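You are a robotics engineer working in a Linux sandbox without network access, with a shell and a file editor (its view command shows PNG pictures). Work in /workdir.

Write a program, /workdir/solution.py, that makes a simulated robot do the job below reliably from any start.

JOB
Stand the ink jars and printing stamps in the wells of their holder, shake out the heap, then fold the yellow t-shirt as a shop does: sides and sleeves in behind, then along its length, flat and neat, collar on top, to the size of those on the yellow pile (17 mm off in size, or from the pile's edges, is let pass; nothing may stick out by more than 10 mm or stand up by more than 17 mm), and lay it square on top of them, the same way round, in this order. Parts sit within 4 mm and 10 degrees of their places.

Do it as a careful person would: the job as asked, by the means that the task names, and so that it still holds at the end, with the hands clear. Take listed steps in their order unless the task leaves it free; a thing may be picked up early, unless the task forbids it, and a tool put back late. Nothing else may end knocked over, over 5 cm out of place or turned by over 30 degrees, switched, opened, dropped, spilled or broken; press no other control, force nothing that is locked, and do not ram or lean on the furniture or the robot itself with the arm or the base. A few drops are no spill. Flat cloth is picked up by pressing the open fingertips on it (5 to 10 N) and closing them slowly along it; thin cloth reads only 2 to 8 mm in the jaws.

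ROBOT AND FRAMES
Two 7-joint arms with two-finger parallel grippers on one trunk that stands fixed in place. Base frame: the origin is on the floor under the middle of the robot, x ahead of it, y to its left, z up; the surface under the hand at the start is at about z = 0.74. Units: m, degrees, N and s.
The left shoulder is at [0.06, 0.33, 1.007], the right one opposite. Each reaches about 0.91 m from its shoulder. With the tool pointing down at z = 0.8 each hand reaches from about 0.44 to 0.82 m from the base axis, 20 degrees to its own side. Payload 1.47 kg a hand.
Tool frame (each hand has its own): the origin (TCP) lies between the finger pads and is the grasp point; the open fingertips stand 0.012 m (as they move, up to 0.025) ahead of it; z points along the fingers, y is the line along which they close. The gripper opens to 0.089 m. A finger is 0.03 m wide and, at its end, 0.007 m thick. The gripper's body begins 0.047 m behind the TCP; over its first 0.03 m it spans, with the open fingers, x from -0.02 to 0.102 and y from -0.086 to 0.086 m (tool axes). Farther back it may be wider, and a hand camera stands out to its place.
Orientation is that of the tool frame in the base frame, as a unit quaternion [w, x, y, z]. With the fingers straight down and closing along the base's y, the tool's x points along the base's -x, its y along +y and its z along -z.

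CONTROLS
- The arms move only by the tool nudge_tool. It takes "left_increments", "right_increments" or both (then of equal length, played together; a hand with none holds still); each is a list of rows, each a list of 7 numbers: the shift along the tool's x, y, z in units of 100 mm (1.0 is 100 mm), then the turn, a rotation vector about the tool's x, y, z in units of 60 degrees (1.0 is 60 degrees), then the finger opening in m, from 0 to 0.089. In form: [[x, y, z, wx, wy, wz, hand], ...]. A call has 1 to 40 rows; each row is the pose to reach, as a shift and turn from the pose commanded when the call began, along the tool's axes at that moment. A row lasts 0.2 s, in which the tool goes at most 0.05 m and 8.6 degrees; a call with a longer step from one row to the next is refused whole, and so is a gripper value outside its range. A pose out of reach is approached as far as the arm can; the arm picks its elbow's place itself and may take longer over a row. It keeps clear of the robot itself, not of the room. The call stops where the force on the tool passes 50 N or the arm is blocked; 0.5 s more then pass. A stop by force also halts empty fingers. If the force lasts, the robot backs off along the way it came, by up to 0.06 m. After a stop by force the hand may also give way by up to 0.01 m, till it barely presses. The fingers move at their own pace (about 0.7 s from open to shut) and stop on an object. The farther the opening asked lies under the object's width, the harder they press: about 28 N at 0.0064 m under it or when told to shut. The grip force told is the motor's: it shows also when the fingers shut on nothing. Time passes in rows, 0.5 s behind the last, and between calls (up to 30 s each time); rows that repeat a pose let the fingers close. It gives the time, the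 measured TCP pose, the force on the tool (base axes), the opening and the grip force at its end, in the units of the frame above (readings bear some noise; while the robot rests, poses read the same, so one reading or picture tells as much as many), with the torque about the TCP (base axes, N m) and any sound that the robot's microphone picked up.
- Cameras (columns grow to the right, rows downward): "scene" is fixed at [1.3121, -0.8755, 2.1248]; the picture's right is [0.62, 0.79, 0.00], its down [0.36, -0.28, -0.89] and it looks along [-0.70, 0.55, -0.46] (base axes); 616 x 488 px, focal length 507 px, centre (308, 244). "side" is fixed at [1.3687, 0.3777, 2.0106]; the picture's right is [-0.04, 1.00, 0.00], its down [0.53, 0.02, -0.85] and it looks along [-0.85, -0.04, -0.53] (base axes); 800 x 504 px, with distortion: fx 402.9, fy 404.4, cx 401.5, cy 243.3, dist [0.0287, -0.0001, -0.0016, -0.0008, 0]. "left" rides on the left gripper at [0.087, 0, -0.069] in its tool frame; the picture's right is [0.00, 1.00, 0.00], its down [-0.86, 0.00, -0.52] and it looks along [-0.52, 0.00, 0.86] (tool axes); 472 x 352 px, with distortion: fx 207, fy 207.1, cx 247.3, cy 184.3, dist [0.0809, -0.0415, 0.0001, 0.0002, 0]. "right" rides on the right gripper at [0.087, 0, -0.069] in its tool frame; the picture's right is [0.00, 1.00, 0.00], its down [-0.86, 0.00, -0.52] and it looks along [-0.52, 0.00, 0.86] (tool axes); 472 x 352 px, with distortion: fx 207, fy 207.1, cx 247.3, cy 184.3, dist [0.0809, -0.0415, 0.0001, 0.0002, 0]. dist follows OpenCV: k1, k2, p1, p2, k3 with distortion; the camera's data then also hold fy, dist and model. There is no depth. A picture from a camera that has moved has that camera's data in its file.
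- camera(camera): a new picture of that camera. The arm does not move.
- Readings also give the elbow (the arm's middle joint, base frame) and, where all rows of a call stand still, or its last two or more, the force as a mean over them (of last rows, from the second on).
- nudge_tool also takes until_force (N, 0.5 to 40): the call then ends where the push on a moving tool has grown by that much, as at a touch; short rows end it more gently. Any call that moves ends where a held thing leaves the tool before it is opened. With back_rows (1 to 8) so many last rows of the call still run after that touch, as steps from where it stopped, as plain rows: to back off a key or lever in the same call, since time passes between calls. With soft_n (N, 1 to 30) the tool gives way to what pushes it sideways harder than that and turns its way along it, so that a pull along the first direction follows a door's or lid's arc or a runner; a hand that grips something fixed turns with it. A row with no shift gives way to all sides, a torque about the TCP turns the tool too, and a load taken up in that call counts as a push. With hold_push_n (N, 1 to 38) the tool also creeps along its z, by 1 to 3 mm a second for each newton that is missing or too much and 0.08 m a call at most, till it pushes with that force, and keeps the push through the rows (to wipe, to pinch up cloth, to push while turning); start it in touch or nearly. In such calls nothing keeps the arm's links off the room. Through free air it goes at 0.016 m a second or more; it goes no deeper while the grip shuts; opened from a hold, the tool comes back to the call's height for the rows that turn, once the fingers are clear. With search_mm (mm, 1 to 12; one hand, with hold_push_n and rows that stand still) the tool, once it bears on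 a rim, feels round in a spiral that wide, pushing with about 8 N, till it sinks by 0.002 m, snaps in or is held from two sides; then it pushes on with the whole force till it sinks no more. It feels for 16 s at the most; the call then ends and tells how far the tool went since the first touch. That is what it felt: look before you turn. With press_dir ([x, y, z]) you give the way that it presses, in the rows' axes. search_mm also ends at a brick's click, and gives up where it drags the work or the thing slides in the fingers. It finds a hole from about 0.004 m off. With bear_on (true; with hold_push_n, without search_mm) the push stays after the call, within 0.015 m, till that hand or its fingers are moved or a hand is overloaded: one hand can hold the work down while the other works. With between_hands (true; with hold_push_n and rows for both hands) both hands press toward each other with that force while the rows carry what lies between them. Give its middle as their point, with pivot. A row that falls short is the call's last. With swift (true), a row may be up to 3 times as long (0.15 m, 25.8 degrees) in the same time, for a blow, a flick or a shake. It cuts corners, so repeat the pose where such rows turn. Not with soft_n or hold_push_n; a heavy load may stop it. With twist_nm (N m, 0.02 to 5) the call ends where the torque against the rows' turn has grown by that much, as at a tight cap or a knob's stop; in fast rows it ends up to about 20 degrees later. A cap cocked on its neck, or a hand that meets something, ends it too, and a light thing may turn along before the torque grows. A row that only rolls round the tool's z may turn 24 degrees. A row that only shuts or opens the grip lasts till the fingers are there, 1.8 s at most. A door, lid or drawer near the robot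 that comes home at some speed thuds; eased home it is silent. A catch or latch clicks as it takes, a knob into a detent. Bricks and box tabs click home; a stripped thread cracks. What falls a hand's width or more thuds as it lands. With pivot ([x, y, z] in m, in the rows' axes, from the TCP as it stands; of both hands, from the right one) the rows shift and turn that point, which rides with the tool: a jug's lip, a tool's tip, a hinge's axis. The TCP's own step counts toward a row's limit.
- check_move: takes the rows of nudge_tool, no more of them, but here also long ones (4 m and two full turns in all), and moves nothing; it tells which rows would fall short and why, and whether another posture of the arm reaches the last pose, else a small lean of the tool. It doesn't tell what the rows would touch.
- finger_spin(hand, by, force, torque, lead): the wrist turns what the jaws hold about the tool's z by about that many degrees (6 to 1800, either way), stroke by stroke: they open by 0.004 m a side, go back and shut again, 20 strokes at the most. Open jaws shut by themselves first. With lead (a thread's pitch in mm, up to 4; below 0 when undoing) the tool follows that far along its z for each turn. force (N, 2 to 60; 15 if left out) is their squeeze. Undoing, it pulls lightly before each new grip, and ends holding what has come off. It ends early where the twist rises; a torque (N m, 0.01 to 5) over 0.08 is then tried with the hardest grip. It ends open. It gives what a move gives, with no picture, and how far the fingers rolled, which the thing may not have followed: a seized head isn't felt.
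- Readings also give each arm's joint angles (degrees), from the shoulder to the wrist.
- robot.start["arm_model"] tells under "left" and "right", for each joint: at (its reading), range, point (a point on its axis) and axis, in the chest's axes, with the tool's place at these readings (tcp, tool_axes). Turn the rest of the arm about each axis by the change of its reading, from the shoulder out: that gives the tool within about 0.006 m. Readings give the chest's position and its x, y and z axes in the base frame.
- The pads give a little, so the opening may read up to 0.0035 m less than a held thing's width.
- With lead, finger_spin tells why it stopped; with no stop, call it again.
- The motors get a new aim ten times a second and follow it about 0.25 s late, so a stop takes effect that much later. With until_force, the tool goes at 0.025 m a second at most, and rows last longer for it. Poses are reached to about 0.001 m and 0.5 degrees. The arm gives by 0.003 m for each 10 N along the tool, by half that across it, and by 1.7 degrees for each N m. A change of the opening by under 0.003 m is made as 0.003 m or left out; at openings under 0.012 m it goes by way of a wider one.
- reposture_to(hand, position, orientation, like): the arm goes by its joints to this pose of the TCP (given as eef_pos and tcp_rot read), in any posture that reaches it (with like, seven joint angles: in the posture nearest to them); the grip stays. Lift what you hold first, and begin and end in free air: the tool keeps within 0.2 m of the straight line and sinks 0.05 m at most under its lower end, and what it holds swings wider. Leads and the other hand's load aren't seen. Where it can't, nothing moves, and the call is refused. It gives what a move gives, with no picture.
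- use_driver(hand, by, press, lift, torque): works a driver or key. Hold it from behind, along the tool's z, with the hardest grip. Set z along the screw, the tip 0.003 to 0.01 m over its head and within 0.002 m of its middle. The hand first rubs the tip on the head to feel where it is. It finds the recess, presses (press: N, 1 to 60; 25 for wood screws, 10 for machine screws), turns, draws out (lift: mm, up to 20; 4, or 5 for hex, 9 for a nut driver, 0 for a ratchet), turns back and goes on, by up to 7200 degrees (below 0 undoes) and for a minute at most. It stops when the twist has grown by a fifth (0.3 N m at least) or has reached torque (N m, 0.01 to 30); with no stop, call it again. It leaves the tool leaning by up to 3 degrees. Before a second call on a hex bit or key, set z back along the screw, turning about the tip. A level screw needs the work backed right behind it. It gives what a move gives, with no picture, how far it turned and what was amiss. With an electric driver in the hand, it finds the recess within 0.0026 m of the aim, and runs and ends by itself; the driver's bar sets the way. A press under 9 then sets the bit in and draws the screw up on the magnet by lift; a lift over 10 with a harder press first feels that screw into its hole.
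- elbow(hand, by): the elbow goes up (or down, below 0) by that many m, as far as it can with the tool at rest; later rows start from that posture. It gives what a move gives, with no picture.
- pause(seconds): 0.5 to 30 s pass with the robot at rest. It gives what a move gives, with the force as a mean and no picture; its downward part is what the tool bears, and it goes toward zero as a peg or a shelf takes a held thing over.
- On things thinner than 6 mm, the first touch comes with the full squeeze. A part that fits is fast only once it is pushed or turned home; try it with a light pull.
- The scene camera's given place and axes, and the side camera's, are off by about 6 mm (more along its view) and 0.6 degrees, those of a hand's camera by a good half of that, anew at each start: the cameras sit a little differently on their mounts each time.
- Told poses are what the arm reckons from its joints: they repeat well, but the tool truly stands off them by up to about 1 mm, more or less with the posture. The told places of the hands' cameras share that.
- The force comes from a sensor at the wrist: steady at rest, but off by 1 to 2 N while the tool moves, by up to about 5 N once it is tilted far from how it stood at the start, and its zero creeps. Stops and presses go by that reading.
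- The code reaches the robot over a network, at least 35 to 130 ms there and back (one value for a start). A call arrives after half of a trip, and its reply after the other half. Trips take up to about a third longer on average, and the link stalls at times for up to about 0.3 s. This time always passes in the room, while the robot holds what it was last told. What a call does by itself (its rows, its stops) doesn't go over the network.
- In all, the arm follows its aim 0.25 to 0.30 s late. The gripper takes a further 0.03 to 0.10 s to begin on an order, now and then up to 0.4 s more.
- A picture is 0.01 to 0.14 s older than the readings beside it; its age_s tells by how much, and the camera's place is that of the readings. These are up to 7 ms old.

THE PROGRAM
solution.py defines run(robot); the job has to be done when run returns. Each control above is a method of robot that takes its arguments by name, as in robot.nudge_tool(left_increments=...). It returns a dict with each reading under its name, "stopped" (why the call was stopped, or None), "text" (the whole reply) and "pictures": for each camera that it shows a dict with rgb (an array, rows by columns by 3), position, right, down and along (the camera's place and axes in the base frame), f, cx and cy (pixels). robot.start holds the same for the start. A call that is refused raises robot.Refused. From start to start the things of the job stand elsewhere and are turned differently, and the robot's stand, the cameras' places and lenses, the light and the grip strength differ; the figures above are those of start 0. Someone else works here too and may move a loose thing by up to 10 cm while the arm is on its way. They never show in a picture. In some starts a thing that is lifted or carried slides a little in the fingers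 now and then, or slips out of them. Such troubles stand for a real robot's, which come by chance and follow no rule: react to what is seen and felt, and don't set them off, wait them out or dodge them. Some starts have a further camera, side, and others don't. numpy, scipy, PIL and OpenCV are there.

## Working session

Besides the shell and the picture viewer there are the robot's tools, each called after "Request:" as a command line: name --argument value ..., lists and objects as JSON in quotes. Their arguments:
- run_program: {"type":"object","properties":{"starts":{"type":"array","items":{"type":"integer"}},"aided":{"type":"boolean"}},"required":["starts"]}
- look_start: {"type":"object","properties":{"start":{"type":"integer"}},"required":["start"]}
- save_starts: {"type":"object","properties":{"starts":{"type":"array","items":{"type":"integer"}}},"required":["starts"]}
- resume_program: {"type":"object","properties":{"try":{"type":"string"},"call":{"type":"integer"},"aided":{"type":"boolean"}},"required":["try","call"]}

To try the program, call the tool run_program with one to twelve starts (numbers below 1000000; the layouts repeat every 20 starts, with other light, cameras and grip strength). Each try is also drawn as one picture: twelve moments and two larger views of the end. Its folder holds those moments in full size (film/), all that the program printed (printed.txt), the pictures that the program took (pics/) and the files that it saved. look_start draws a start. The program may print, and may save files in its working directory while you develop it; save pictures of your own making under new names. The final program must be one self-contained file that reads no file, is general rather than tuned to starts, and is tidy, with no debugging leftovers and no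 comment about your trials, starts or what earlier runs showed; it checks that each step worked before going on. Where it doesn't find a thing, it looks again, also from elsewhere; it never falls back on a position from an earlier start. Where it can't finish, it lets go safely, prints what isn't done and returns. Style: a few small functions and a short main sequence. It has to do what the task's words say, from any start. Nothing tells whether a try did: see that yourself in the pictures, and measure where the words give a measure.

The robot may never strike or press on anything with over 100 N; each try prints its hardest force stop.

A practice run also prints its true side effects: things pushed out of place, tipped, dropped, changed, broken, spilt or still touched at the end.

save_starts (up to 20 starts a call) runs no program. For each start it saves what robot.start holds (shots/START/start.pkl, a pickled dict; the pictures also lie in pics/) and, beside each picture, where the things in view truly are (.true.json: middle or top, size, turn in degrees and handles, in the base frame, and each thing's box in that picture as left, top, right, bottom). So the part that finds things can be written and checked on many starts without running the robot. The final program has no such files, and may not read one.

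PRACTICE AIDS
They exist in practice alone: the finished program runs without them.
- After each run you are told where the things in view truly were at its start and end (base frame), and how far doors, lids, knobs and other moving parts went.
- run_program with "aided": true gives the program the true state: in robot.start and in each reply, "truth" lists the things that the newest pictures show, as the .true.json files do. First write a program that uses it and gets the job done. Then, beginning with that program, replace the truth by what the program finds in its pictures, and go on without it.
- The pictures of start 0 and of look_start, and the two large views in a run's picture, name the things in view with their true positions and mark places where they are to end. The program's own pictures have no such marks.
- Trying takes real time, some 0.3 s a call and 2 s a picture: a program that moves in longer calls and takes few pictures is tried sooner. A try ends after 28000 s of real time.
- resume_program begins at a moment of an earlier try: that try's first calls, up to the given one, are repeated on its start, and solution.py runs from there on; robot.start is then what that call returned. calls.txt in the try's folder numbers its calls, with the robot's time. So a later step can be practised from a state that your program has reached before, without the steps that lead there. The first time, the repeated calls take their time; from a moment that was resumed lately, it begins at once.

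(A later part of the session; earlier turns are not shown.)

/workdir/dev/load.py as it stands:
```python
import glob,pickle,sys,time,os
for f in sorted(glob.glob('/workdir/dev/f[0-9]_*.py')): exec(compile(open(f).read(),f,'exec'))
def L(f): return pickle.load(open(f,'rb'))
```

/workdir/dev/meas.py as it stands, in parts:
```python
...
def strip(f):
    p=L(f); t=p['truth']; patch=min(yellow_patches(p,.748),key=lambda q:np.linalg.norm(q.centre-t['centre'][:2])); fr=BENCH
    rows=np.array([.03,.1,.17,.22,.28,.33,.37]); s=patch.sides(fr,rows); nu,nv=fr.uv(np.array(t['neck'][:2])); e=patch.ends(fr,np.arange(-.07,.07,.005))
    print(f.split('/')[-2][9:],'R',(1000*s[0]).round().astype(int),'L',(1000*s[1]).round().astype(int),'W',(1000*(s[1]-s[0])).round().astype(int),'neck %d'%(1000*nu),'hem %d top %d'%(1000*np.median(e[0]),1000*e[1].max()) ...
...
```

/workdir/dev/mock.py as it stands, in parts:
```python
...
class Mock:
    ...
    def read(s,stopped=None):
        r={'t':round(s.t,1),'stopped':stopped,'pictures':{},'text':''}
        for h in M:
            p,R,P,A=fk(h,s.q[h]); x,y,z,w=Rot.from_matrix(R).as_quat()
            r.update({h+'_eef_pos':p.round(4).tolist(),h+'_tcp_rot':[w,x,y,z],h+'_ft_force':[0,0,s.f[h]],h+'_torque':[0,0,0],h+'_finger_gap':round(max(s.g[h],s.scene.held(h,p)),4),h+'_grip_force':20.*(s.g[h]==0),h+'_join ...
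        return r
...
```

```bash
cd /workdir/dev; cat f5_shirt.py
```

```text
# ---------------------------------------------------------------- spreading the shirt
# The shirt's frame has its origin in the middle of the hem and runs towards the collar.

HEM, LENGTH, SLEEVES = 0.313, 0.425, 0.425
NEAR, FAR = Frame((0.27, -0.2), 0), Frame((0.62, -0.19), 180)
WORK = np.array([0.46, -0.2])


def find_hem(patch):
    """Fits the hem and the body's two sides to the outline: the shirt's frame, or None if they are not to be seen."""
    columns, rows = np.linspace(-0.45, 0.45, 16), np.linspace(0.02, 0.19, 10)

    def misfit(guess):
        frame, width = Frame(guess[:2], np.degrees(guess[2])), guess[3]
        outline = np.vstack([frame.xy(columns * width, 0 * columns), frame.xy(0 * rows + width / 2, rows), frame.xy(0 * rows - width / 2, rows)])
        beyond = np.vstack([frame.xy(1.3 * columns * width, 0 * columns - 0.025), *(frame.xy(side * (width / 2 + 0.025) + 0 * rows, rows / 2) for side in (1, -1))])
        return np.concatenate([patch.distance(outline), np.minimum(patch.distance(beyond) - 0.015, 0), [0.5 * (width - HEM)]])

    hull = cv2.approxPolyDP(cv2.convexHull(patch.rim), 0.012, True)[:, 0].astype(float)
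    fits = []
    for a, b in zip(hull, np.roll(hull, 1, 0)):
        course = heading(b - a) + 90
        course += 180 * (ray(course) @ (patch.centre - a) < 0)
        if np.linalg.norm(b - a) > 0.1:
            fits.append(least_squares(misfit, [*(a + b) / 2, np.radians(course), HEM], loss="soft_l1", f_scale=0.004, max_nfev=25).x)
    best = min(fits, key=lambda fit: np.abs(misfit(fit)).mean(), default=None)
    if best is not None and np.abs(misfit(best)).mean() < 0.004:
        return Frame(best[:2], np.degrees(best[2]) % 360)


def is_face_up(picture, frame):
    """The front has a print whose stem, a greyer line, runs up its middle."""
    u, v = np.meshgrid(np.arange(-0.026, 0.0261, CELL), np.arange(0.17, 0.25, CELL))
    red, green, blue = cv2.GaussianBlur(colours(picture, frame.xy(u, v), TABLE + 0.007), (0, 0), 0.8).transpose(2, 0, 1)
    yellowness = cv2.blur((red - blue) / (red + green + blue + 1), (1, 17))[8:-8]
    return (1 - yellowness[:, 5:-5] / np.minimum(yellowness[:, :-10], yellowness[:, 10:]).clip(0.05)).max() > 0.042


def lies_open(patch, frame):
    """The collar and both sleeves lie outside the body."""
    u = frame.uv(patch.points)[0]
    return patch.ends(frame, [-0.07, 0, 0.07])[1].min() > LENGTH - 0.055 and min(u.max(), -u.min()) > HEM / 2 + 0.015


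def loose_ends(patch, spanned=False):
    """The two places that lie farthest apart. If the cloth has just hung from these, the nearer of them and the place that hung lowest."""
    hull = cv2.convexHull(patch.rim)[:, 0].astype(float)
    distances = np.linalg.norm(hull[:, None] - hull[None], axis=2)
    a, b = np.unravel_index(distances.argmax(), distances.shape)
    depths = abs(Frame(hull[a], heading(hull[b] - hull[a])).uv(hull)[0])
    if spanned and depths.max() > 0.18:
        a, b = depths.argmax(), min(a, b, key=distances[depths.argmax()].__getitem__)
    return hull[[a, b]]


def end_grip(patch, end):
    """The grip that takes the cloth by that end."""
    out = unit(end - patch.points[np.linalg.norm(patch.points - end, axis=1) < 0.04].mean(0))
    return end - 0.031 * out, out


def sleeve_ends(patch, frame):
    u, v = frame.uv(patch.rim.astype(float))
    return [frame.xy(u, v)[np.argmax(side * u + 0.3 * v)] for side in (1, -1)]


def shake_out(arms, patch, ends, frame):
    """Takes the cloth by two ends, shakes it and lays it out from the frame's origin. Tells how far it spanned."""
    grips = share_out([end_grip(patch, end) for end in ends])
    pinch(arms, grips, 0.04, meet=0.5, turn=turn_to(frame, grips["left"][0], grips["right"][0]))
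    hang = 0.33
    lift(arms, frame, 0.17, TABLE + hang + 0.05, np.clip(apart(arms), 0.26, SLEEVES - 0.03))
    width = draw_taut(arms, frame, 0.17, TABLE + hang + 0.05, SLEEVES)
    arms.move(*(pair(frame, 0.17, TABLE + hang + z, width - 0.03) for z in (0.05, 0.13, 0.03, 0.13, 0.03)), step=0.12, swift=True)
    lay(arms, frame, hang, width)
    let_go(arms, {hand: SIDE[hand] * across(frame) for hand in HANDS}, 0.005)
    return width


def lay_by_hem(arms, patch, frame):
    """Hangs the shirt by its hem and lays it down the same side up. Tells whether both hands had both of its sheets."""
    columns, bite = np.array([1, -1]) * (HEM / 2 - 0.023), 0.034
    grips = share_out([(place, -frame.along) for place in frame.xy(columns, patch.ends(frame, columns)[0].clip(-0.01, 0.02) + bite)])
    goal = Frame((0.67, -0.16), 190) if frame.left @ LEFTWARD < 0 else Frame((0.305, -0.115), -10)
    pinch(arms, grips, bite, turn=turn_to(goal, grips["left"][0], grips["right"][0]))
    width, hang = apart(arms), LENGTH - bite - 0.005
    lift(arms, goal, hang / 2, TABLE + hang + 0.05, width)
    lay(arms, goal, hang, width)
    firm = min(map(arms.gap, HANDS)) > 0.0025
    let_go(arms, {hand: -goal.along for hand in HANDS}, 0.025)
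    return firm


def untangle(arms, patch):
    """Hangs the cloth by one end and lays it across the table, where both hands reach its ends."""
    pull_out(arms, end_grip(patch, max(loose_ends(patch), key=lambda end: end[1])), Frame((0.42, -0.02), -90))


def spread(arms, last):
    """Shakes the shirt out and gets it to lie flat and face up: its patch and frame. last: what happened to it last."""
    for _ in range(30):
        picture, patch = see_yellow(arms, WORK, 1.23)
        frame = find_hem(patch) if last not in ("heaped", "tangled") else None
        face_up = frame and is_face_up(picture, frame)
        if face_up and last == "smoothed" and lies_open(patch, frame):
            return patch, frame
        try:
            if face_up or frame and last in ("turned over", "shaken"):
                last = "smoothed" if lay_by_hem(arms, patch, frame) else "laid"
            elif frame:
                shake_out(arms, patch, sleeve_ends(patch, frame), NEAR if frame.left @ LEFTWARD > 0 else FAR)
                last = "turned over"
            elif last == "tangled" or last in ("spanned", "shaken") and patch.area < 0.065:
                untangle(arms, patch)
                last = "heaped"
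            else:
                patch = see_yellow(arms, patch.centre, 1.1)[1]
                last = "spanned" if shake_out(arms, patch, loose_ends(patch, last == "spanned"), NEAR) > SLEEVES - 0.04 else "shaken"
        except Trouble:
            put_down(arms)
            last = {"heaped": "missed", "tangled": "heaped", "missed": "tangled"}.get(last, "missed")
    raise Trouble("the shirt does not lie flat")


# ---------------------------------------------------------------- folding the sides
# The strip is made narrower at the shoulders than at the hem, since the sleeves' weight widens it there when it hangs.

BENCH = Frame((0.27, -0.025), -6)
STRIP_WIDTHS, STRIP_SLACK = np.array([0.185, 0.179, 0.17]), np.array([0.021, 0.016, 0.012])
STROKE = [(0, 0.345, 0), (0.05, 0.31, 0.15), (0.135, 0.24, 0.35), (0.21, 0.198, 0.65), (0.27, 0.171, 1),
          (0.21, 0.171, 0.55), (0.162, 0.136, 0.12), (0.075, 0.05, 0), (0.032, 0.022, 0), (0.012, 0.014, 0)]
LINE, FARTHER, REBITE = (-0.07, -0.064), (0, -0.068), 0.03


def find_neck(patch, frame):
    """Where the middle of the neck lies across the frame: the notch between the two highest points of the outline."""
    columns, middles = np.arange(-0.12, 0.1201, CELL), np.arange(-0.04, 0.0401, CELL)
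    top = gaussian_filter1d(patch.ends(frame, columns)[1].clip(0), 1.5)
    weights = (0.01, -0.5), (0.028, -0.5), (0.05, 2), (0.072, -1)
    return middles[sum(weight * np.interp(middles + side * offset, columns, top) for side in (1, -1) for offset, weight in weights).argmax()]


def fold_sides(arms, patch, frame, line, farther):
    """Hangs the shirt by the fold line of one side, which drops behind. Lays the other side down, and the body back over it.

    line: where the hands pinch, across the frame. farther: how much farther each swings out, which widens its end by half that."""
    shoulder = patch.ends(frame, [line[1] - 0.015])[1, 0] - 0.02
    grips = dict(left=(frame.xy(line[0], 0.02), -frame.left), right=(frame.xy(line[1], shoulder), -frame.left))
    laid = Frame(BENCH.xy(-0.093, (0.02 + shoulder) / 2), BENCH.course + 90)
    pinch(arms, grips, 0.038, meet=0.3, turn=turn_to(laid, grips["left"][0], grips["right"][0]))
    check_hold(arms, 0.0026)
    lift(arms, laid, 0, TABLE + 0.37, apart(arms) - 0.012)
    width = draw_taut(arms, laid, 0, TABLE + 0.37, apart(arms) + 0.012)
    legs = [{hand: pair(laid, v + share * more, TABLE + z, width)[hand] for hand, more in zip(HANDS, farther)} for v, z, share in STROKE]
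    arms.move(*legs, step=0.022)
    check_hold(arms)
    let_go(arms, {hand: -laid.along for hand in HANDS}, 0)


def see_strip(arms):
    """The patch and frame of the shirt with its sides folded in."""
    patch, frame = see_yellow(arms, BENCH.xy(0, 0.21), 1.14, TABLE + 0.008)[1], BENCH
    for _ in range(2):
        v = frame.uv(patch.points)[1]
        rows = np.linspace(v.min(), v.max(), 44)[3:-6]
        slope, offset = theilslopes(patch.sides(frame, rows).mean(0), rows, method="joint")[:2]
        frame = Frame(frame.xy(offset, 0), frame.course + np.degrees(np.arctan(slope)))
    return patch, Frame(frame.xy(0, np.median(patch.ends(frame, np.arange(-0.06, 0.06, 0.01))[0]) + 0.001), frame.course)


def measure_strip(patch, frame):
    """By how much the strip is too wide at the hem, in the middle and at the shoulders."""
    right, left = patch.sides(frame, np.linspace(0.015, 0.375, 37))
    if abs(frame.uv(patch.points)[1].max() - LENGTH) > 0.03 or max(-right.min(), left.max()) > 0.14:
        raise Trouble("the shirt is not folded to a strip")
    widths = left - right
    return np.array([widths[:5].mean(), widths[16:22].mean(), widths[-7:].max() - 0.002]) - STRIP_WIDTHS


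def make_strip(arms, last):
    """Spreads the shirt and folds its sides in, once more from the folded edge if the widths are not right: the strip's patch."""
    for attempt in range(6):
        patch, frame = spread(arms, last)
        line, farther = np.add(LINE, [0, find_neck(patch, frame) / 2]), np.array(FARTHER)
        try:
            for _ in range(2):
                fold_sides(arms, patch, frame, line, farther)
                patch, frame = see_strip(arms)
                excess = measure_strip(patch, frame)
                if all(abs(excess) < STRIP_SLACK + 0.002 * attempt):
                    return patch
                line, farther = patch.sides(frame, [0.02, 0.37])[0] + REBITE, farther - (1.5 * (excess[::2] + 0.011)).clip(-0.03, 0.03)
            last = "tangled"
        except Trouble:
            put_down(arms)
            last = "laid"
    raise Trouble("the sides of the shirt are not folded in")
```

```bash
cd /workdir/dev; cat f6_pile.py f7_main.py
```

```text
# ---------------------------------------------------------------- the pile
# Only the right hand reaches the pile where it stands, and the shirt needs two: the pile is slid near, and back afterwards.
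# Its frame has its origin in its middle and runs towards the collar.

WIDTH, DEPTH, PILE_TOP = 0.186, 0.225, 0.782
PILE_AREA = np.array([0.55, -0.66])
SPAN, INSET, DROP, PULL, TIP, FOLD, SKEW = 0.058, 0.022, 0.014, 0.04, 12, 0.224, -0.8


def see_pile(arms, xy, course=None):
    """The pile's frame. Without a course that is about right, the notch of the neck tells which way round it lies."""
    for _ in range(2):
        patch = see_yellow(arms, xy, 1.04, PILE_TOP - 0.008)[1]
        if np.linalg.norm(patch.centre - xy) < 0.05:
            break
        xy = patch.centre
    centre, size, angle = cv2.minAreaRect(patch.rim)
    if abs(np.sort(size) - [WIDTH, DEPTH]).max() > 0.06:
        raise Trouble("the pile is not to be told from other cloth")
    angle += 90 * (size[1] > size[0])
    if course is None:
        course = wrap(max(angle, angle + 180, key=lambda way: patch.distance(centre + ray(way) * max(size) / 2)))
    return Frame(centre + 0.003 * ray(course), course + wrap(angle - course, 180))


def arc(start, way, length, turn):
    """The frames through which the pile goes along a circle that starts off that many degrees left of its course."""
    frames = [start]
    for _ in range(10):
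        frames.append(Frame(frames[-1].origin + ray(frames[-1].course + way + turn / 20) * length / 10, frames[-1].course + turn / 10))
    return frames


def place_beside(pile, strip):
    """The end of the push to its left that brings the pile beside the strip and within both hands' reach."""
    outline = box(-DEPTH / 2, DEPTH / 2, WIDTH / 2, 0)[::5]

    def cost(end):
        reach = np.linalg.norm(end.xy(np.full(2, 0.07), np.array([0.15, -0.15])) - SHOULDER["left"][:2], axis=1).max()
        room = strip.distance(end.xy(outline[:, 1], outline[:, 0])).min()
        return 10 * max(reach - 0.765, 0) + 30 * max(0.05 - room, 0) + 10 * max(0.475 - end.origin[0], 0) - end.origin[1] + abs(end.course - 15) / 200

    return min((arc(pile, 90, length, turn)[-1] for length in np.arange(0.14, 0.5, 0.01) for turn in range(-40, 71, 5) if abs(turn) < 210 * length), key=cost)


def push_pile(arms, pile, goal, slant):
    """Pushes the pile along a circle, with both fingers low on its side. They close up when the hand has to lean sideways."""
    distance = np.linalg.norm(goal.origin - pile.origin)
    turn = np.clip(wrap(goal.course - pile.course), -240 * distance, 240 * distance)
    off = wrap(heading(goal.origin - pile.origin) - pile.course - turn / 2)
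    way = 90 * round(off / 90)
    frames = arc(pile, way, distance / np.sinc(turn / 360), turn)
    frames = [Frame(frame.origin + share * (goal.origin - frames[-1].origin), frame.course + way) for frame, share in zip(frames, np.linspace(0, 1, 11))]
    half, aside = (WIDTH if way % 180 else DEPTH) / 2 + 0.015, np.clip(-0.009 * np.radians(turn) / distance, -0.025, 0.025)
    yaw = nearest_yaw("right", pile.origin, frames[0].course + 180) - frames[0].course

    def behind(frame, gap=0.0, z=0.003):
        tip = at(frame.xy(aside, -half - gap), TABLE + z)
        lean = lean_to_reach("right", tip, slant * frame.along)
        return dict(tip=tip, yaw=yaw + frame.course, lean=lean, grip=np.clip(0.42 / max(abs(lean @ frame.left), 1), 0.02, OPEN))

    arms.go("right", *(behind(frames[0], 0.02, 0.14)[key] for key in ("tip", "yaw", "lean")))
    arms.move(dict(right=behind(frames[0], 0.02, 0.075)), {})
    if arms.move(dict(right=behind(frames[0], 0.018, 0.012)), until_force=6):
        raise Trouble("the fingers met something beside the pile")
    arms.move(dict(right=behind(frames[0], 0.01, 0.006), step=0.008),
              *(dict(right=behind(frame, z=0.003 + 0.002 * (frame is frames[0]))) for frame in frames), step=0.02)
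    arms.move(dict(right=behind(frames[-1], 0.012, 0.01)), dict(right=behind(frames[-1], 0.02, 0.14)))


def slide_pile(arms, pile, goal, slant):
    """Pushes the pile until it is seen at the goal: its new frame."""
    for _ in range(4):
        try:
            push_pile(arms, pile, goal, slant)
            pile = goal
        except Trouble:
            put_down(arms)
            pile = min(pile, goal, key=lambda frame: np.linalg.norm(frame.origin - arms.pose("right")["tip"][:2]))
        pile = see_pile(arms, pile.origin, pile.course)
        if np.linalg.norm(pile.origin - goal.origin) < 0.035:
            return pile
    raise Trouble("the pile does not go where it is pushed")


def fold_onto_pile(arms, pile):
    """Lifts the strip by its fold line, so that both halves hang, and draws them out on the pile with the collar's half on top."""
    patch, frame = see_strip(arms)
    fold = patch.ends(frame, np.arange(-0.07, 0.07, 0.005))[1].max() - FOLD
    right, left = patch.sides(frame, [fold])[:, 0]
    half = max((left - right) / 2 - INSET, 0.068)
    grips = [(frame.xy((left + right) / 2 + side * half, fold - SPAN / 2), frame.along) for side in (1, -1)]
    pinch(arms, share_out(grips), SPAN, meet=0.5, leans={hand: -SIDE[hand] * 8 * frame.left for hand in HANDS}, yaw=heading(-across(frame)))
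    check_hold(arms, 0.0055)
    laid, width = Frame(pile.xy(0.001, SPAN / 2 - 0.119), pile.course + SKEW), apart(arms)
    lift(arms, frame, fold, PILE_TOP + 0.24, width)
    lift(arms, laid, 0.2 + PULL, PILE_TOP + 0.24, width)
    legs = [pair(laid, v, PILE_TOP + z, width) for v, z in ((0.2 + PULL, 0.2 - PULL / 2), (0.13 + PULL / 2, 0.15), (0.05 + PULL * 0.7, 0.06), (0.01 + PULL / 2, 0.027), (0, DROP))]
    for leg in legs[-2:]:
        for hand in HANDS:
            leg[hand]["lean"] = leg[hand]["lean"] + TIP * laid.along
    arms.move({"rows": 3}, *legs, step=0.022)
    check_hold(arms)
    let_go(arms, {hand: -laid.along for hand in HANDS}, 0)


def pat_flat(arms, pile):
    arms.park("left")
    arms.go("right", at(pile.xy(-0.05, 0.07), 0.88), pile.course)
    places = pile.xy(0.05 * np.array([-1, 1, 1, -1, -1, 1]), np.repeat([0.07, -0.01, -0.088], 2))
    arms.move(*(dict(right=dict(tip=at(place, PILE_TOP + z), grip=0.05)) for place in places for z in (0.055, 0.011, 0.011, 0.055)), step=0.02)


def tuck_in(arms, pile, side):
    """Nudges one side of the collar's end, which tends to spread, back over the pile's edge."""
    places = [pile.xy(side * u, v) for v in (0.085, 0.05) for u in (0.138, 0.1005, 0.1005, 0.138)]
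    arms.go("right", at(places[0], 0.88), pile.course)
    arms.move(dict(right=dict(tip=at(places[0], PILE_TOP + 0.05), grip=0.013)), *(dict(right=dict(tip=at(place, PILE_TOP + 0.002))) for place in places),
              dict(right=dict(tip=at(places[-1], 0.88))), step=0.03)


def measure_stack(arms, pile):
    """How far shirt and pile together reach out to the left, to the right, at the fold and at the collar, seen from right above each side."""
    (left, v), (right, _) = (pile.uv(see_yellow(arms, pile.xy(side * 0.1, 0.03), 1.04, PILE_TOP + 0.008)[1].points) for side in (1, -1))
    return np.array([left.max(), -right.min(), -v.min(), v.max()])


def clear_pile(arms, pile):
    """Takes the shirt off the pile and lays it on the bench, unless the two already lie apart."""
    for v in (0.02, -0.02, 0.05):
        picture, patch = see_yellow(arms, pile.origin, 1.2)
        if len(yellow_patches(picture, TABLE)) > 1:
            return
        end = patch.points[np.linalg.norm(patch.points - pile.origin, axis=1).argmax()]
        grip, base = (end_grip(patch, end), TABLE) if np.linalg.norm(end - pile.origin) > 0.2 else ((pile.xy(0, v), pile.along), PILE_TOP)
        try:
            return pull_out(arms, grip, Frame((0.25, -0.005), 0), base)
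        except Trouble:
            put_down(arms)

# ---------------------------------------------------------------- the job

def fill_holder(arms):
    for _ in range(3):
        arms.park("right")
        with suppress(Trouble):
            holder = calibrate(arms, find_holder(arms))
            break
    else:
        raise Trouble("the holder is not to be seen")
    arms.park("right")
    seat_parts(arms, holder)


def stack_shirt(arms, pile, slack):
    """Folds the strip onto the pile and neatens it. Tells whether it then reaches no farther than the slack beyond the pile."""
    try:
        fold_onto_pile(arms, pile)
        pat_flat(arms, pile)
        reach = measure_stack(arms, pile)
        wide = [side for side, far in zip((1, -1), reach) if 0.1015 < far < 0.122]
        for side in wide:
            tuck_in(arms, pile, side)
        if wide:
            pat_flat(arms, pile)
            reach = measure_stack(arms, pile)
        beyond = reach.reshape(2, 2) - [[WIDTH / 2], [DEPTH / 2 + 0.004]]
        return beyond.max() < slack and beyond.sum(1).max() < slack + 0.004
    except Trouble:
        put_down(arms)
        return False


def fold_shirt(arms):
    home = None
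    for slack in (0.016, 0.018, 0.02):
        strip = make_strip(arms, "heaped" if home is None else "tangled")
        pile = see_pile(arms, PILE_AREA)
        home = home or pile
        pile = slide_pile(arms, pile, place_beside(pile, strip), 4)
        done = stack_shirt(arms, pile, slack)
        if slack < 0.02 and not done:
            clear_pile(arms, pile)
        slide_pile(arms, pile, home, 12)
        if done:
            return
    raise Trouble("it does not lie square")


def run(robot):
    arms = Arms(robot)
    for step, undone in ((fill_holder, "The jars and stamps are not all in their wells"), (fold_shirt, "The shirt is not folded on the pile in its place")):
        try:
            step(arms)
        except (Trouble, robot.Refused) as trouble:
            print(f"{undone}: {trouble}.")
            put_down(arms)
```

```bash
cd /workdir/dev; cat > build.sh <<'EOF'
#!/bin/sh
cd /workdir/dev
python3 - <<'PY'
import glob
parts=[open(f).read().strip("\n") for f in sorted(glob.glob("f[1-7]_*.py"))]
open("/workdir/solution.py","w").write("\n\n\n".join(parts)+"\n")
PY
python3 -m py_compile /workdir/solution.py && wc /workdir/solution.py
EOF
sh build.sh; python3 -m pyflakes /workdir/solution.py 2>&1 | head; python3 - <<'EOF'
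import ast,re
src=open('/workdir/solution.py').read()
t=ast.parse(src)
names=[]
for n in t.body:
    if isinstance(n,(ast.FunctionDef,ast.ClassDef)): names.append(n.name)
    if isinstance(n,ast.Assign):
        for x in ast.walk(n.targets[0]):
            if isinstance(x,ast.Name): names.append(x.id)
    if isinstance(n,(ast.Import,ast.ImportFrom)):
        names+= [a.asname or a.name for a in n.names]
for n in names:
    if len(re.findall(r'\b'+n+r'\b',src))<2: print('unused',n)
print(max(map(len,src.splitlines())))
EOF
grep -n "print\|open(" /workdir/solution.py; mkdir -p old/026; cp f[1-7]_*.py old/026/
```

```text
 1142  7345 59061 /workdir/solution.py
python3.13: No module named pyflakes
unused run
179
777:    """The front has a print whose stem, a greyer line, runs up its middle."""
784:def lies_open(patch, frame):
850:        if face_up and last == "smoothed" and lies_open(patch, frame):
1141:            print(f"{undone}: {trouble}.")
```

Request:
run_program --starts '[300,301,302,303,304,305,306,307,308,309,310,311]'

```text
start 300: the program ran to its end; ended at 640 s after 322 calls; force stops 0; side effects: none; picture: runs/027_start300/film.png
truly, at the start (base frame, m): fabric ink jar middle [0.315, 0.128, 0.775], turned -90.0 degrees; fabric ink jar middle [0.383, 0.14, 0.775], turned -90.0 degrees; fabric ink jar middle [0.451, 0.128, 0.775], turned -90.0 degrees; printing stamp middle [0.516, 0.133, 0.767], turned -90.0 degrees; printing stamp middle [0.572, 0.133, 0.767], turned -90.0 degrees; yellow t-shirt middle [0.323, -0.133, 0.772], its own corners (two of the hem, then the upper outer ends) [[0.244, -0.138, 0.741], [0.316, -0.129, 0.741], [0.372, -0.231, 0.741], [0.268, -0.056, 0.741]], the middle of its top edge [0.407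, -0.155, 0.745], 21% lying open; ink holder middle [0.44, 0.246, 0.757], turned -90.0 degrees; ink board middle [0.44, 0.188, 0.748], turned -90.0 degrees
truly, at the end (base frame, m): fabric ink jar middle [0.325, 0.246, 0.781], turned -94.0 degrees; fabric ink jar middle [0.384, 0.246, 0.781], turned -90.0 degrees; fabric ink jar middle [0.446, 0.246, 0.781], turned -90.0 degrees; printing stamp middle [0.507, 0.246, 0.773], turned -91.0 degrees; printing stamp middle [0.561, 0.246, 0.773], turned -90.0 degrees; yellow t-shirt middle [0.544, -0.666, 0.793], its own corners (two of the hem, then the upper outer ends) [[0.597, -0.556, 0.786], [0.643, -0.696, 0.79], [0.603, -0.618, 0.79], [0.594, -0.665, 0.796]], the middle of its top edge [0.651, -0.613, 0.783], 32% lying open; folded yellow t-shirt middle [0.552, -0.667, 0.75], turned -67.0 degrees; ink holder middle [0.44, 0.246, 0.757], turned -90.0 degrees; ink board middle [0.44, 0.188, 0.748], turned -90.0 degrees

start 301: the program ran to its end; ended at 472 s after 232 calls; force stops 0; side effects: none; picture: runs/027_start301/film.png
truly, at the start (base frame, m): fabric ink jar middle [0.315, 0.128, 0.775], turned -90.0 degrees; fabric ink jar middle [0.383, 0.14, 0.775], turned -90.0 degrees; fabric ink jar middle [0.451, 0.128, 0.775], turned -90.0 degrees; printing stamp middle [0.516, 0.133, 0.767], turned -90.0 degrees; printing stamp middle [0.572, 0.133, 0.767], turned -90.0 degrees; yellow t-shirt middle [0.323, -0.133, 0.772], its own corners (two of the hem, then the upper outer ends) [[0.244, -0.138, 0.741], [0.316, -0.129, 0.741], [0.372, -0.231, 0.741], [0.268, -0.056, 0.741]], the middle of its top edge [0.407, -0.155, 0.745], 21% lying open; ink holder middle [0.44,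 0.246, 0.757], turned -90.0 degrees; ink board middle [0.44, 0.188, 0.748], turned -90.0 degrees
truly, at the end (base frame, m): fabric ink jar middle [0.323, 0.246, 0.781], turned -90.0 degrees; fabric ink jar middle [0.385, 0.245, 0.781], turned -90.0 degrees; fabric ink jar middle [0.447, 0.244, 0.781], turned -90.0 degrees; printing stamp middle [0.508, 0.246, 0.773], turned -91.0 degrees; printing stamp middle [0.561, 0.246, 0.773], turned -91.0 degrees; yellow t-shirt middle [0.594, -0.646, 0.794], its own corners (two of the hem, then the upper outer ends) [[0.662, -0.581, 0.792], [0.683, -0.665, 0.783], [0.613, -0.575, 0.805], [0.616, -0.634, 0.793]], the middle of its top edge [0.706, -0.596, 0.783], 29% lying open; ink holder middle [0.44, 0.246, 0.757], turned -90.0 degrees; ink board middle [0.44, 0.188, 0.748], turned -90.0 degrees

start 302: the program ran to its end; ended at 460 s after 247 calls; force stops 0; side effects: none; picture: runs/027_start302/film.png
truly, at the start (base frame, m): fabric ink jar middle [0.315, 0.128, 0.775], turned -90.0 degrees; fabric ink jar middle [0.383, 0.14, 0.775], turned -90.0 degrees; fabric ink jar middle [0.451, 0.128, 0.775], turned -90.0 degrees; printing stamp middle [0.516, 0.133, 0.767], turned -90.0 degrees; printing stamp middle [0.572, 0.133, 0.767], turned -90.0 degrees; yellow t-shirt middle [0.317, -0.151, 0.772], its own corners (two of the hem, then the upper outer ends) [[0.396, -0.147, 0.741], [0.324, -0.156, 0.741], [0.268, -0.053, 0.741], [0.372, -0.228, 0.741]], the middle of its top edge [0.233, -0.129, 0.745], 21% lying open; ink holder middle [0.44, 0.246, 0.757], turned -90.0 degrees; ink board middle [0.44, 0.188, 0.748], turned -90.0 degrees
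truly, at the end (base frame, m): fabric ink jar middle [0.325, 0.245, 0.781], turned -90.0 degrees; fabric ink jar middle [0.384, 0.246, 0.781], turned -90.0 degrees; fabric ink jar middle [0.448, 0.244, 0.781], turned -90.0 degrees; printing stamp middle [0.507, 0.243, 0.773], turned -90.0 degrees; printing stamp middle [0.562, 0.245, 0.773], turned -90.0 degrees; yellow t-shirt middle [0.567, -0.705, 0.794], its own corners (two of the hem, then the upper outer ends) [[0.661, -0.696, 0.788], [0.643, -0.76, 0.788], [0.619, -0.673, 0.795], [0.615, -0.707, 0.789]], the middle of its top edge [0.684, -0.727, 0.783], 29% lying open; ink holder middle [0.441, 0.245, 0.757], turned -90.0 degrees; ink board middle [0.441, 0.188, 0.748], turned -90.0 degrees

start 303: the program ran to its end; ended at 452 s after 229 calls; force stops 0; side effects: none; picture: runs/027_start303/film.png
truly, at the start (base frame, m): fabric ink jar middle [0.315, 0.128, 0.775], turned -90.0 degrees; fabric ink jar middle [0.383, 0.14, 0.775], turned -90.0 degrees; fabric ink jar middle [0.451, 0.128, 0.775], turned -90.0 degrees; printing stamp middle [0.516, 0.133, 0.767], turned -90.0 degrees; printing stamp middle [0.572, 0.133, 0.767], turned -90.0 degrees; yellow t-shirt middle [0.323, -0.133, 0.772], its own corners (two of the hem, then the upper outer ends) [[0.244, -0.138, 0.741], [0.316, -0.129, 0.741], [0.372, -0.231, 0.741], [0.268, -0.056, 0.741]], the middle of its top edge [0.407, -0.155, 0.745], 21% lying open; ink holder middle [0.44, 0.246, 0.757], turned -90.0 degrees; ink board middle [0.44, 0.188, 0.748], turned -90.0 degrees
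truly, at the end (base frame, m): fabric ink jar middle [0.324, 0.246, 0.781], turned -90.0 degrees; fabric ink jar middle [0.384, 0.245, 0.781], turned -90.0 degrees; fabric ink jar middle [0.447, 0.246, 0.781], turned -90.0 degrees; printing stamp middle [0.508, 0.247, 0.773], turned -90.0 degrees; printing stamp middle [0.562, 0.246, 0.773], turned -90.0 degrees; yellow t-shirt middle [0.566, -0.712, 0.793], its own corners (two of the hem, then the upper outer ends) [[0.666, -0.672, 0.787], [0.623, -0.761, 0.794], [0.629, -0.682, 0.802], [0.629, -0.751, 0.788]], the middle of its top edge [0.682, -0.719, 0.783], 29% lying open; folded yellow t-shirt middle [0.575, -0.717, 0.771], turned -98.0 degrees; folded yellow t-shirt middle [0.572, -0.721, 0.75], turned -97.0 degrees; ink holder middle [0.44, 0.246, 0.757], turned -90.0 degrees; ink board middle [0.44, 0.188, 0.748], turned -90.0 degrees

start 304: the program ran to its end; ended at 770 s after 372 calls; force stops 0; side effects: none; picture: runs/027_start304/film.png
truly, at the start (base frame, m): fabric ink jar middle [0.315, 0.128, 0.775], turned -90.0 degrees; fabric ink jar middle [0.383, 0.14, 0.775], turned -90.0 degrees; fabric ink jar middle [0.451, 0.128, 0.775], turned -90.0 degrees; printing stamp middle [0.516, 0.133, 0.767], turned -90.0 degrees; printing stamp middle [0.572, 0.133, 0.767], turned -90.0 degrees; yellow t-shirt middle [0.317, -0.151, 0.772], its own corners (two of the hem, then the upper outer ends) [[0.396, -0.147, 0.741], [0.324, -0.156, 0.741], [0.268, -0.053, 0.741], [0.372, -0.228, 0.741]], the middle of its top edge [0.233, -0.129, 0.745], 21% lying open; ink holder middle [0.44, 0.246, 0.757], turned -90.0 degrees; ink board middle [0.44, 0.188, 0.748], turned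 -90.0 degrees
truly, at the end (base frame, m): fabric ink jar middle [0.324, 0.246, 0.781], turned -90.0 degrees; fabric ink jar middle [0.386, 0.247, 0.781], turned -90.0 degrees; fabric ink jar middle [0.447, 0.247, 0.781], turned -90.0 degrees; printing stamp middle [0.507, 0.245, 0.773], turned -89.0 degrees; printing stamp middle [0.561, 0.247, 0.773], turned -90.0 degrees; yellow t-shirt middle [0.582, -0.612, 0.794], its own corners (two of the hem, then the upper outer ends) [[0.675, -0.619, 0.799], [0.633, -0.687, 0.783], [0.649, -0.582, 0.805], [0.646, -0.622, 0.791]], the middle of its top edge [0.682, -0.678, 0.783], 29% lying open; folded yellow t-shirt middle [0.59, -0.618, 0.771], turned -119.0 degrees; folded yellow t-shirt middle [0.582, -0.612, 0.75], turned -120.0 degrees; ink holder middle [0.44, 0.246, 0.757], turned -90.0 degrees; ink board middle [0.44, 0.188, 0.748], turned -90.0 degrees

start 305: the program ran to its end; ended at 458 s after 243 calls; force stops 0; side effects: none; picture: runs/027_start305/film.png
truly, at the start (base frame, m): fabric ink jar middle [0.315, 0.128, 0.775], turned -90.0 degrees; fabric ink jar middle [0.383, 0.14, 0.775], turned -90.0 degrees; fabric ink jar middle [0.451, 0.128, 0.775], turned -90.0 degrees; printing stamp middle [0.516, 0.133, 0.767], turned -90.0 degrees; printing stamp middle [0.572, 0.133, 0.767], turned -90.0 degrees; yellow t-shirt middle [0.323, -0.133, 0.772], its own corners (two of the hem, then the upper outer ends) [[0.244, -0.137, 0.741], [0.316, -0.128, 0.741], [0.372, -0.231, 0.741], [0.268, -0.056, 0.741]], the middle of its top edge [0.407, -0.155, 0.745], 21% lying open; ink holder middle [0.44, 0.246, 0.757], turned -90.0 degrees; ink board middle [0.44, 0.188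, 0.748], turned -90.0 degrees
truly, at the end (base frame, m): fabric ink jar middle [0.324, 0.247, 0.781], turned -89.0 degrees; fabric ink jar middle [0.385, 0.246, 0.781], turned -90.0 degrees; fabric ink jar middle [0.447, 0.247, 0.781], turned -90.0 degrees; printing stamp middle [0.507, 0.246, 0.773], turned -89.0 degrees; printing stamp middle [0.56, 0.247, 0.773], turned -91.0 degrees; yellow t-shirt middle [0.556, -0.715, 0.793], its own corners (two of the hem, then the upper outer ends) [[0.664, -0.669, 0.788], [0.623, -0.795, 0.786], [0.61, -0.673, 0.795], [0.59, -0.724, 0.792]], the middle of its top edge [0.671, -0.739, 0.783], 30% lying open; folded yellow t-shirt middle [0.568, -0.717, 0.771], turned -101.0 degrees; folded yellow t-shirt middle [0.563, -0.724, 0.75], turned -103.0 degrees; ink holder middle [0.44, 0.246, 0.757], turned -90.0 degrees; ink board middle [0.44, 0.188, 0.748], turned -90.0 degrees

start 306: the program ran to its end; ended at 467 s after 256 calls; force stops 0; side effects: none; picture: runs/027_start306/film.png
truly, at the start (base frame, m): fabric ink jar middle [0.315, 0.128, 0.775], turned -90.0 degrees; fabric ink jar middle [0.383, 0.14, 0.775], turned -90.0 degrees; fabric ink jar middle [0.451, 0.128, 0.775], turned -90.0 degrees; printing stamp middle [0.516, 0.133, 0.767], turned -90.0 degrees; printing stamp middle [0.572, 0.133, 0.767], turned -90.0 degrees; yellow t-shirt middle [0.323, -0.133, 0.772], its own corners (two of the hem, then the upper outer ends) [[0.244, -0.138, 0.741], [0.316, -0.129, 0.741], [0.372, -0.231, 0.741], [0.268, -0.056, 0.741]], the middle of its top edge [0.407, -0.155, 0.745], 21% lying open; ink holder middle [0.44, 0.246, 0.757], turned -90.0 degrees; ink board middle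 [0.44, 0.188, 0.748], turned -90.0 degrees
truly, at the end (base frame, m): fabric ink jar middle [0.322, 0.246, 0.781], turned -90.0 degrees; fabric ink jar middle [0.384, 0.246, 0.781], turned -90.0 degrees; fabric ink jar middle [0.447, 0.245, 0.781], turned -90.0 degrees; printing stamp middle [0.507, 0.247, 0.773], turned -89.0 degrees; printing stamp middle [0.562, 0.247, 0.773], turned -90.0 degrees; yellow t-shirt middle [0.502, -0.728, 0.795], its own corners (two of the hem, then the upper outer ends) [[0.601, -0.69, 0.788], [0.584, -0.76, 0.785], [0.547, -0.684, 0.8], [0.547, -0.71, 0.793]], the middle of its top edge [0.616, -0.728, 0.783], 28% lying open; folded yellow t-shirt middle [0.514, -0.734, 0.771], turned -92.0 degrees; folded yellow t-shirt middle [0.51, -0.739, 0.75], turned -93.0 degrees; ink holder middle [0.44, 0.246, 0.757], turned -90.0 degrees; ink board middle [0.44, 0.188, 0.748], turned -90.0 degrees

start 307: the program ran to its end; ended at 579 s after 299 calls; force stops 0; side effects: none; picture: runs/027_start307/film.png
truly, at the start (base frame, m): fabric ink jar middle [0.315, 0.128, 0.775], turned -90.0 degrees; fabric ink jar middle [0.383, 0.14, 0.775], turned -90.0 degrees; fabric ink jar middle [0.451, 0.128, 0.775], turned -90.0 degrees; printing stamp middle [0.516, 0.133, 0.767], turned -90.0 degrees; printing stamp middle [0.572, 0.133, 0.767], turned -90.0 degrees; yellow t-shirt middle [0.317, -0.151, 0.772], its own corners (two of the hem, then the upper outer ends) [[0.396, -0.147, 0.741], [0.324, -0.156, 0.741], [0.268, -0.053, 0.741], [0.372, -0.228, 0.741]], the middle of its top edge [0.233, -0.129, 0.745], 21% lying open; ink holder middle [0.44, 0.246, 0.757], turned -90.0 degrees; ink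 board middle [0.44, 0.188, 0.748], turned -90.0 degrees
truly, at the end (base frame, m): fabric ink jar middle [0.32, 0.246, 0.781], turned -88.0 degrees; fabric ink jar middle [0.383, 0.245, 0.781], turned -91.0 degrees; fabric ink jar middle [0.444, 0.245, 0.781], turned -90.0 degrees; printing stamp middle [0.504, 0.244, 0.773], turned -91.0 degrees; printing stamp middle [0.559, 0.244, 0.773], turned -90.0 degrees; yellow t-shirt middle [0.439, -0.666, 0.793], its own corners (two of the hem, then the upper outer ends) [[0.532, -0.657, 0.792], [0.481, -0.723, 0.792], [0.507, -0.678, 0.789], [0.477, -0.71, 0.793]], the middle of its top edge [0.557, -0.692, 0.783], 30% lying open; folded yellow t-shirt middle [0.449, -0.672, 0.771], turned -107.0 degrees; folded yellow t-shirt middle [0.444, -0.674, 0.75], turned -107.0 degrees; ink holder middle [0.438, 0.245, 0.757], turned -90.0 degrees; ink board middle [0.439, 0.189, 0.748], turned -90.0 degrees

start 308: the program ran to its end; ended at 423 s after 212 calls; force stops 0; side effects: none; picture: runs/027_start308/film.png
truly, at the start (base frame, m): fabric ink jar middle [0.315, 0.128, 0.775], turned -90.0 degrees; fabric ink jar middle [0.383, 0.14, 0.775], turned -90.0 degrees; fabric ink jar middle [0.451, 0.128, 0.775], turned -90.0 degrees; printing stamp middle [0.516, 0.133, 0.767], turned -90.0 degrees; printing stamp middle [0.572, 0.133, 0.767], turned -90.0 degrees; yellow t-shirt middle [0.317, -0.151, 0.772], its own corners (two of the hem, then the upper outer ends) [[0.396, -0.147, 0.741], [0.324, -0.156, 0.741], [0.268, -0.053, 0.741], [0.372, -0.228, 0.741]], the middle of its top edge [0.233, -0.129, 0.745], 21% lying open; ink holder middle [0.44, 0.246, 0.757], turned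 -90.0 degrees; ink board middle [0.44, 0.188, 0.748], turned -90.0 degrees
truly, at the end (base frame, m): fabric ink jar middle [0.323, 0.246, 0.781], turned -90.0 degrees; fabric ink jar middle [0.386, 0.246, 0.781], turned -90.0 degrees; fabric ink jar middle [0.449, 0.245, 0.781], turned -90.0 degrees; printing stamp middle [0.508, 0.246, 0.773], turned -90.0 degrees; printing stamp middle [0.561, 0.246, 0.773], turned -90.0 degrees; yellow t-shirt middle [0.652, -0.693, 0.793], its own corners (two of the hem, then the upper outer ends) [[0.728, -0.642, 0.79], [0.74, -0.724, 0.787], [0.701, -0.643, 0.796], [0.702, -0.69, 0.789]], the middle of its top edge [0.764, -0.655, 0.783], 29% lying open; ink holder middle [0.44, 0.246, 0.757], turned -90.0 degrees; ink board middle [0.44, 0.188, 0.748], turned -90.0 degrees

start 309: the program ran to its end; ended at 444 s after 221 calls; force stops 0; side effects: none; picture: runs/027_start309/film.png
truly, at the start (base frame, m): fabric ink jar middle [0.315, 0.128, 0.775], turned -90.0 degrees; fabric ink jar middle [0.383, 0.14, 0.775], turned -90.0 degrees; fabric ink jar middle [0.451, 0.128, 0.775], turned -90.0 degrees; printing stamp middle [0.516, 0.133, 0.767], turned -90.0 degrees; printing stamp middle [0.572, 0.133, 0.767], turned -90.0 degrees; yellow t-shirt middle [0.317, -0.151, 0.772], its own corners (two of the hem, then the upper outer ends) [[0.396, -0.147, 0.741], [0.324, -0.156, 0.741], [0.268, -0.053, 0.741], [0.372, -0.228, 0.741]], the middle of its top edge [0.233, -0.129, 0.745], 21% lying open; ink holder middle [0.44, 0.246, 0.757], turned -90.0 degrees; ink board middle [0.44, 0.188, 0.748], turned -90.0 degrees
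truly, at the end (base frame, m): fabric ink jar middle [0.318, 0.243, 0.781], turned -90.0 degrees; fabric ink jar middle [0.38, 0.244, 0.781], turned -89.0 degrees; fabric ink jar middle [0.442, 0.243, 0.781], turned -90.0 degrees; printing stamp middle [0.503, 0.245, 0.773], turned -91.0 degrees; printing stamp middle [0.558, 0.245, 0.773], turned -89.0 degrees; yellow t-shirt middle [0.615, -0.651, 0.793], its own corners (two of the hem, then the upper outer ends) [[0.698, -0.656, 0.786], [0.679, -0.726, 0.791], [0.684, -0.637, 0.801], [0.666, -0.696, 0.787]], the middle of its top edge [0.725, -0.69, 0.783], 30% lying open; folded yellow t-shirt middle [0.621, -0.655, 0.771], turned -109.0 degrees; folded yellow t-shirt middle [0.615, -0.655, 0.75], turned -110.0 degrees; ink holder middle [0.437, 0.245, 0.757], turned -90.0 degrees; ink board middle [0.439, 0.187, 0.748], turned -90.0 degrees

start 310: the program ran to its end; ended at 505 s after 271 calls; force stops 0; side effects: none; picture: runs/027_start310/film.png
truly, at the start (base frame, m): fabric ink jar middle [0.315, 0.128, 0.775], turned -90.0 degrees; fabric ink jar middle [0.383, 0.14, 0.775], turned -90.0 degrees; fabric ink jar middle [0.451, 0.128, 0.775], turned -90.0 degrees; printing stamp middle [0.516, 0.133, 0.767], turned -90.0 degrees; printing stamp middle [0.572, 0.133, 0.767], turned -90.0 degrees; yellow t-shirt middle [0.317, -0.151, 0.772], its own corners (two of the hem, then the upper outer ends) [[0.396, -0.147, 0.741], [0.324, -0.156, 0.741], [0.268, -0.053, 0.741], [0.372, -0.228, 0.741]], the middle of its top edge [0.233, -0.129, 0.745], 21% lying open; ink holder middle [0.44, 0.246, 0.757], turned -90.0 degrees; ink board middle [0.44, 0.188, 0.748], turned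 -90.0 degrees
truly, at the end (base frame, m): fabric ink jar middle [0.321, 0.243, 0.781], turned -90.0 degrees; fabric ink jar middle [0.382, 0.243, 0.781], turned -88.0 degrees; fabric ink jar middle [0.445, 0.244, 0.781], turned -90.0 degrees; printing stamp middle [0.505, 0.244, 0.773], turned -89.0 degrees; printing stamp middle [0.558, 0.245, 0.773], turned -90.0 degrees; yellow t-shirt middle [0.634, -0.695, 0.794], its own corners (two of the hem, then the upper outer ends) [[0.712, -0.695, 0.793], [0.71, -0.76, 0.788], [0.687, -0.684, 0.802], [0.681, -0.705, 0.791]], the middle of its top edge [0.745, -0.723, 0.783], 29% lying open; folded yellow t-shirt middle [0.641, -0.694, 0.771], turned -104.0 degrees; folded yellow t-shirt middle [0.64, -0.7, 0.75], turned -105.0 degrees; ink holder middle [0.438, 0.244, 0.757], turned -90.0 degrees; ink board middle [0.44, 0.188, 0.748], turned -90.0 degrees

start 311: the program ran to its end; ended at 438 s after 229 calls; force stops 0; side effects: none; picture: runs/027_start311/film.png
truly, at the start (base frame, m): fabric ink jar middle [0.315, 0.128, 0.775], turned -90.0 degrees; fabric ink jar middle [0.383, 0.14, 0.775], turned -90.0 degrees; fabric ink jar middle [0.451, 0.128, 0.775], turned -90.0 degrees; printing stamp middle [0.516, 0.133, 0.767], turned -90.0 degrees; printing stamp middle [0.572, 0.133, 0.767], turned -90.0 degrees; yellow t-shirt middle [0.323, -0.133, 0.772], its own corners (two of the hem, then the upper outer ends) [[0.244, -0.138, 0.741], [0.316, -0.129, 0.741], [0.372, -0.231, 0.741], [0.268, -0.056, 0.741]], the middle of its top edge [0.407, -0.155, 0.745], 21% lying open; ink holder middle [0.44, 0.246, 0.757], turned -90.0 degrees; ink board middle [0.44, 0.188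, 0.748], turned -90.0 degrees
truly, at the end (base frame, m): fabric ink jar middle [0.322, 0.246, 0.781], turned -90.0 degrees; fabric ink jar middle [0.385, 0.245, 0.781], turned -90.0 degrees; fabric ink jar middle [0.447, 0.246, 0.781], turned -90.0 degrees; printing stamp middle [0.507, 0.245, 0.773], turned -89.0 degrees; printing stamp middle [0.562, 0.245, 0.773], turned -90.0 degrees; yellow t-shirt middle [0.583, -0.762, 0.794], its own corners (two of the hem, then the upper outer ends) [[0.691, -0.725, 0.787], [0.673, -0.808, 0.793], [0.631, -0.713, 0.799], [0.631, -0.762, 0.791]], the middle of its top edge [0.695, -0.763, 0.783], 28% lying open; folded yellow t-shirt middle [0.595, -0.758, 0.771], turned -91.0 degrees; folded yellow t-shirt middle [0.595, -0.763, 0.75], turned -92.0 degrees; ink holder middle [0.44, 0.246, 0.757], turned -90.0 degrees; ink board middle [0.44, 0.188, 0.748], turned -90.0 degrees
```

```bash
cd /workdir/dev; cat ../runs/027_*/printed.txt | head -30; cat fin.py; python3 fin.py /tmp/fin.png ../runs/027_*; ls ../runs/027_start300; ls ../runs/027_start300/film
```

```text
"""Final views of unaided runs, rectified: the last picture of the right hand's camera in pics/."""
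exec(open('/workdir/dev/load.py').read())
import json
def load(f):
    j=json.load(open(f[:-4]+'.json')); p={k:(np.array(v) if isinstance(v,list) else v) for k,v in j.items()}
    p['rgb']=cv2.imread(f)[...,::-1].copy(); return p
if __name__=='__main__':
  T=[]
  for d in sys.argv[2:]:
    f=sorted(glob.glob(d+'/pics/*right.png'))[-1]; p=load(f)
    c=(p['position']+p['along']*(0.79-p['position'][2])/p['along'][2])[:2]
    pa=min(yellow_patches(p,0.788),key=lambda q:np.linalg.norm(q.centre-c)); ce,sz,an=cv2.minAreaRect(pa.rim); an+=90*(sz[1]>sz[0]); an=wrap(an,180)
    fr=Frame(ce,an); g=np.linspace(0.15,-0.15,330); im=colours(p,fr.xy(*np.meshgrid(g,g)),0.795)
    im=(im*min(2,205/np.percentile(im[...,0],97))).clip(0,255).astype(np.uint8)[...,::-1].copy()
    cv2.rectangle(im,(165-104,165-126),(165+104,165+126),(255,255,255),1)
    cv2.putText(im,d.split('start')[-1]+' %.3f x %.3f'%tuple(sorted(sz)),(3,14),0,0.45,(255,255,255),1); T.append(im)
  while len(T)%4: T.append(0*T[0])
  cv2.imwrite(sys.argv[1],np.vstack([np.hstack(T[i:i+4]) for i in range(0,len(T),4)]))
calls.txt
film
film.png
pics
printed.txt
solution.py
00_0s.png
01_25s.png
02_61s.png
03_84s.png
04_108s.png
05_137s.png
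06_194s.png
07_251s.png
08_320s.png
09_400s.png
10_556s.png
11_640s.png
```

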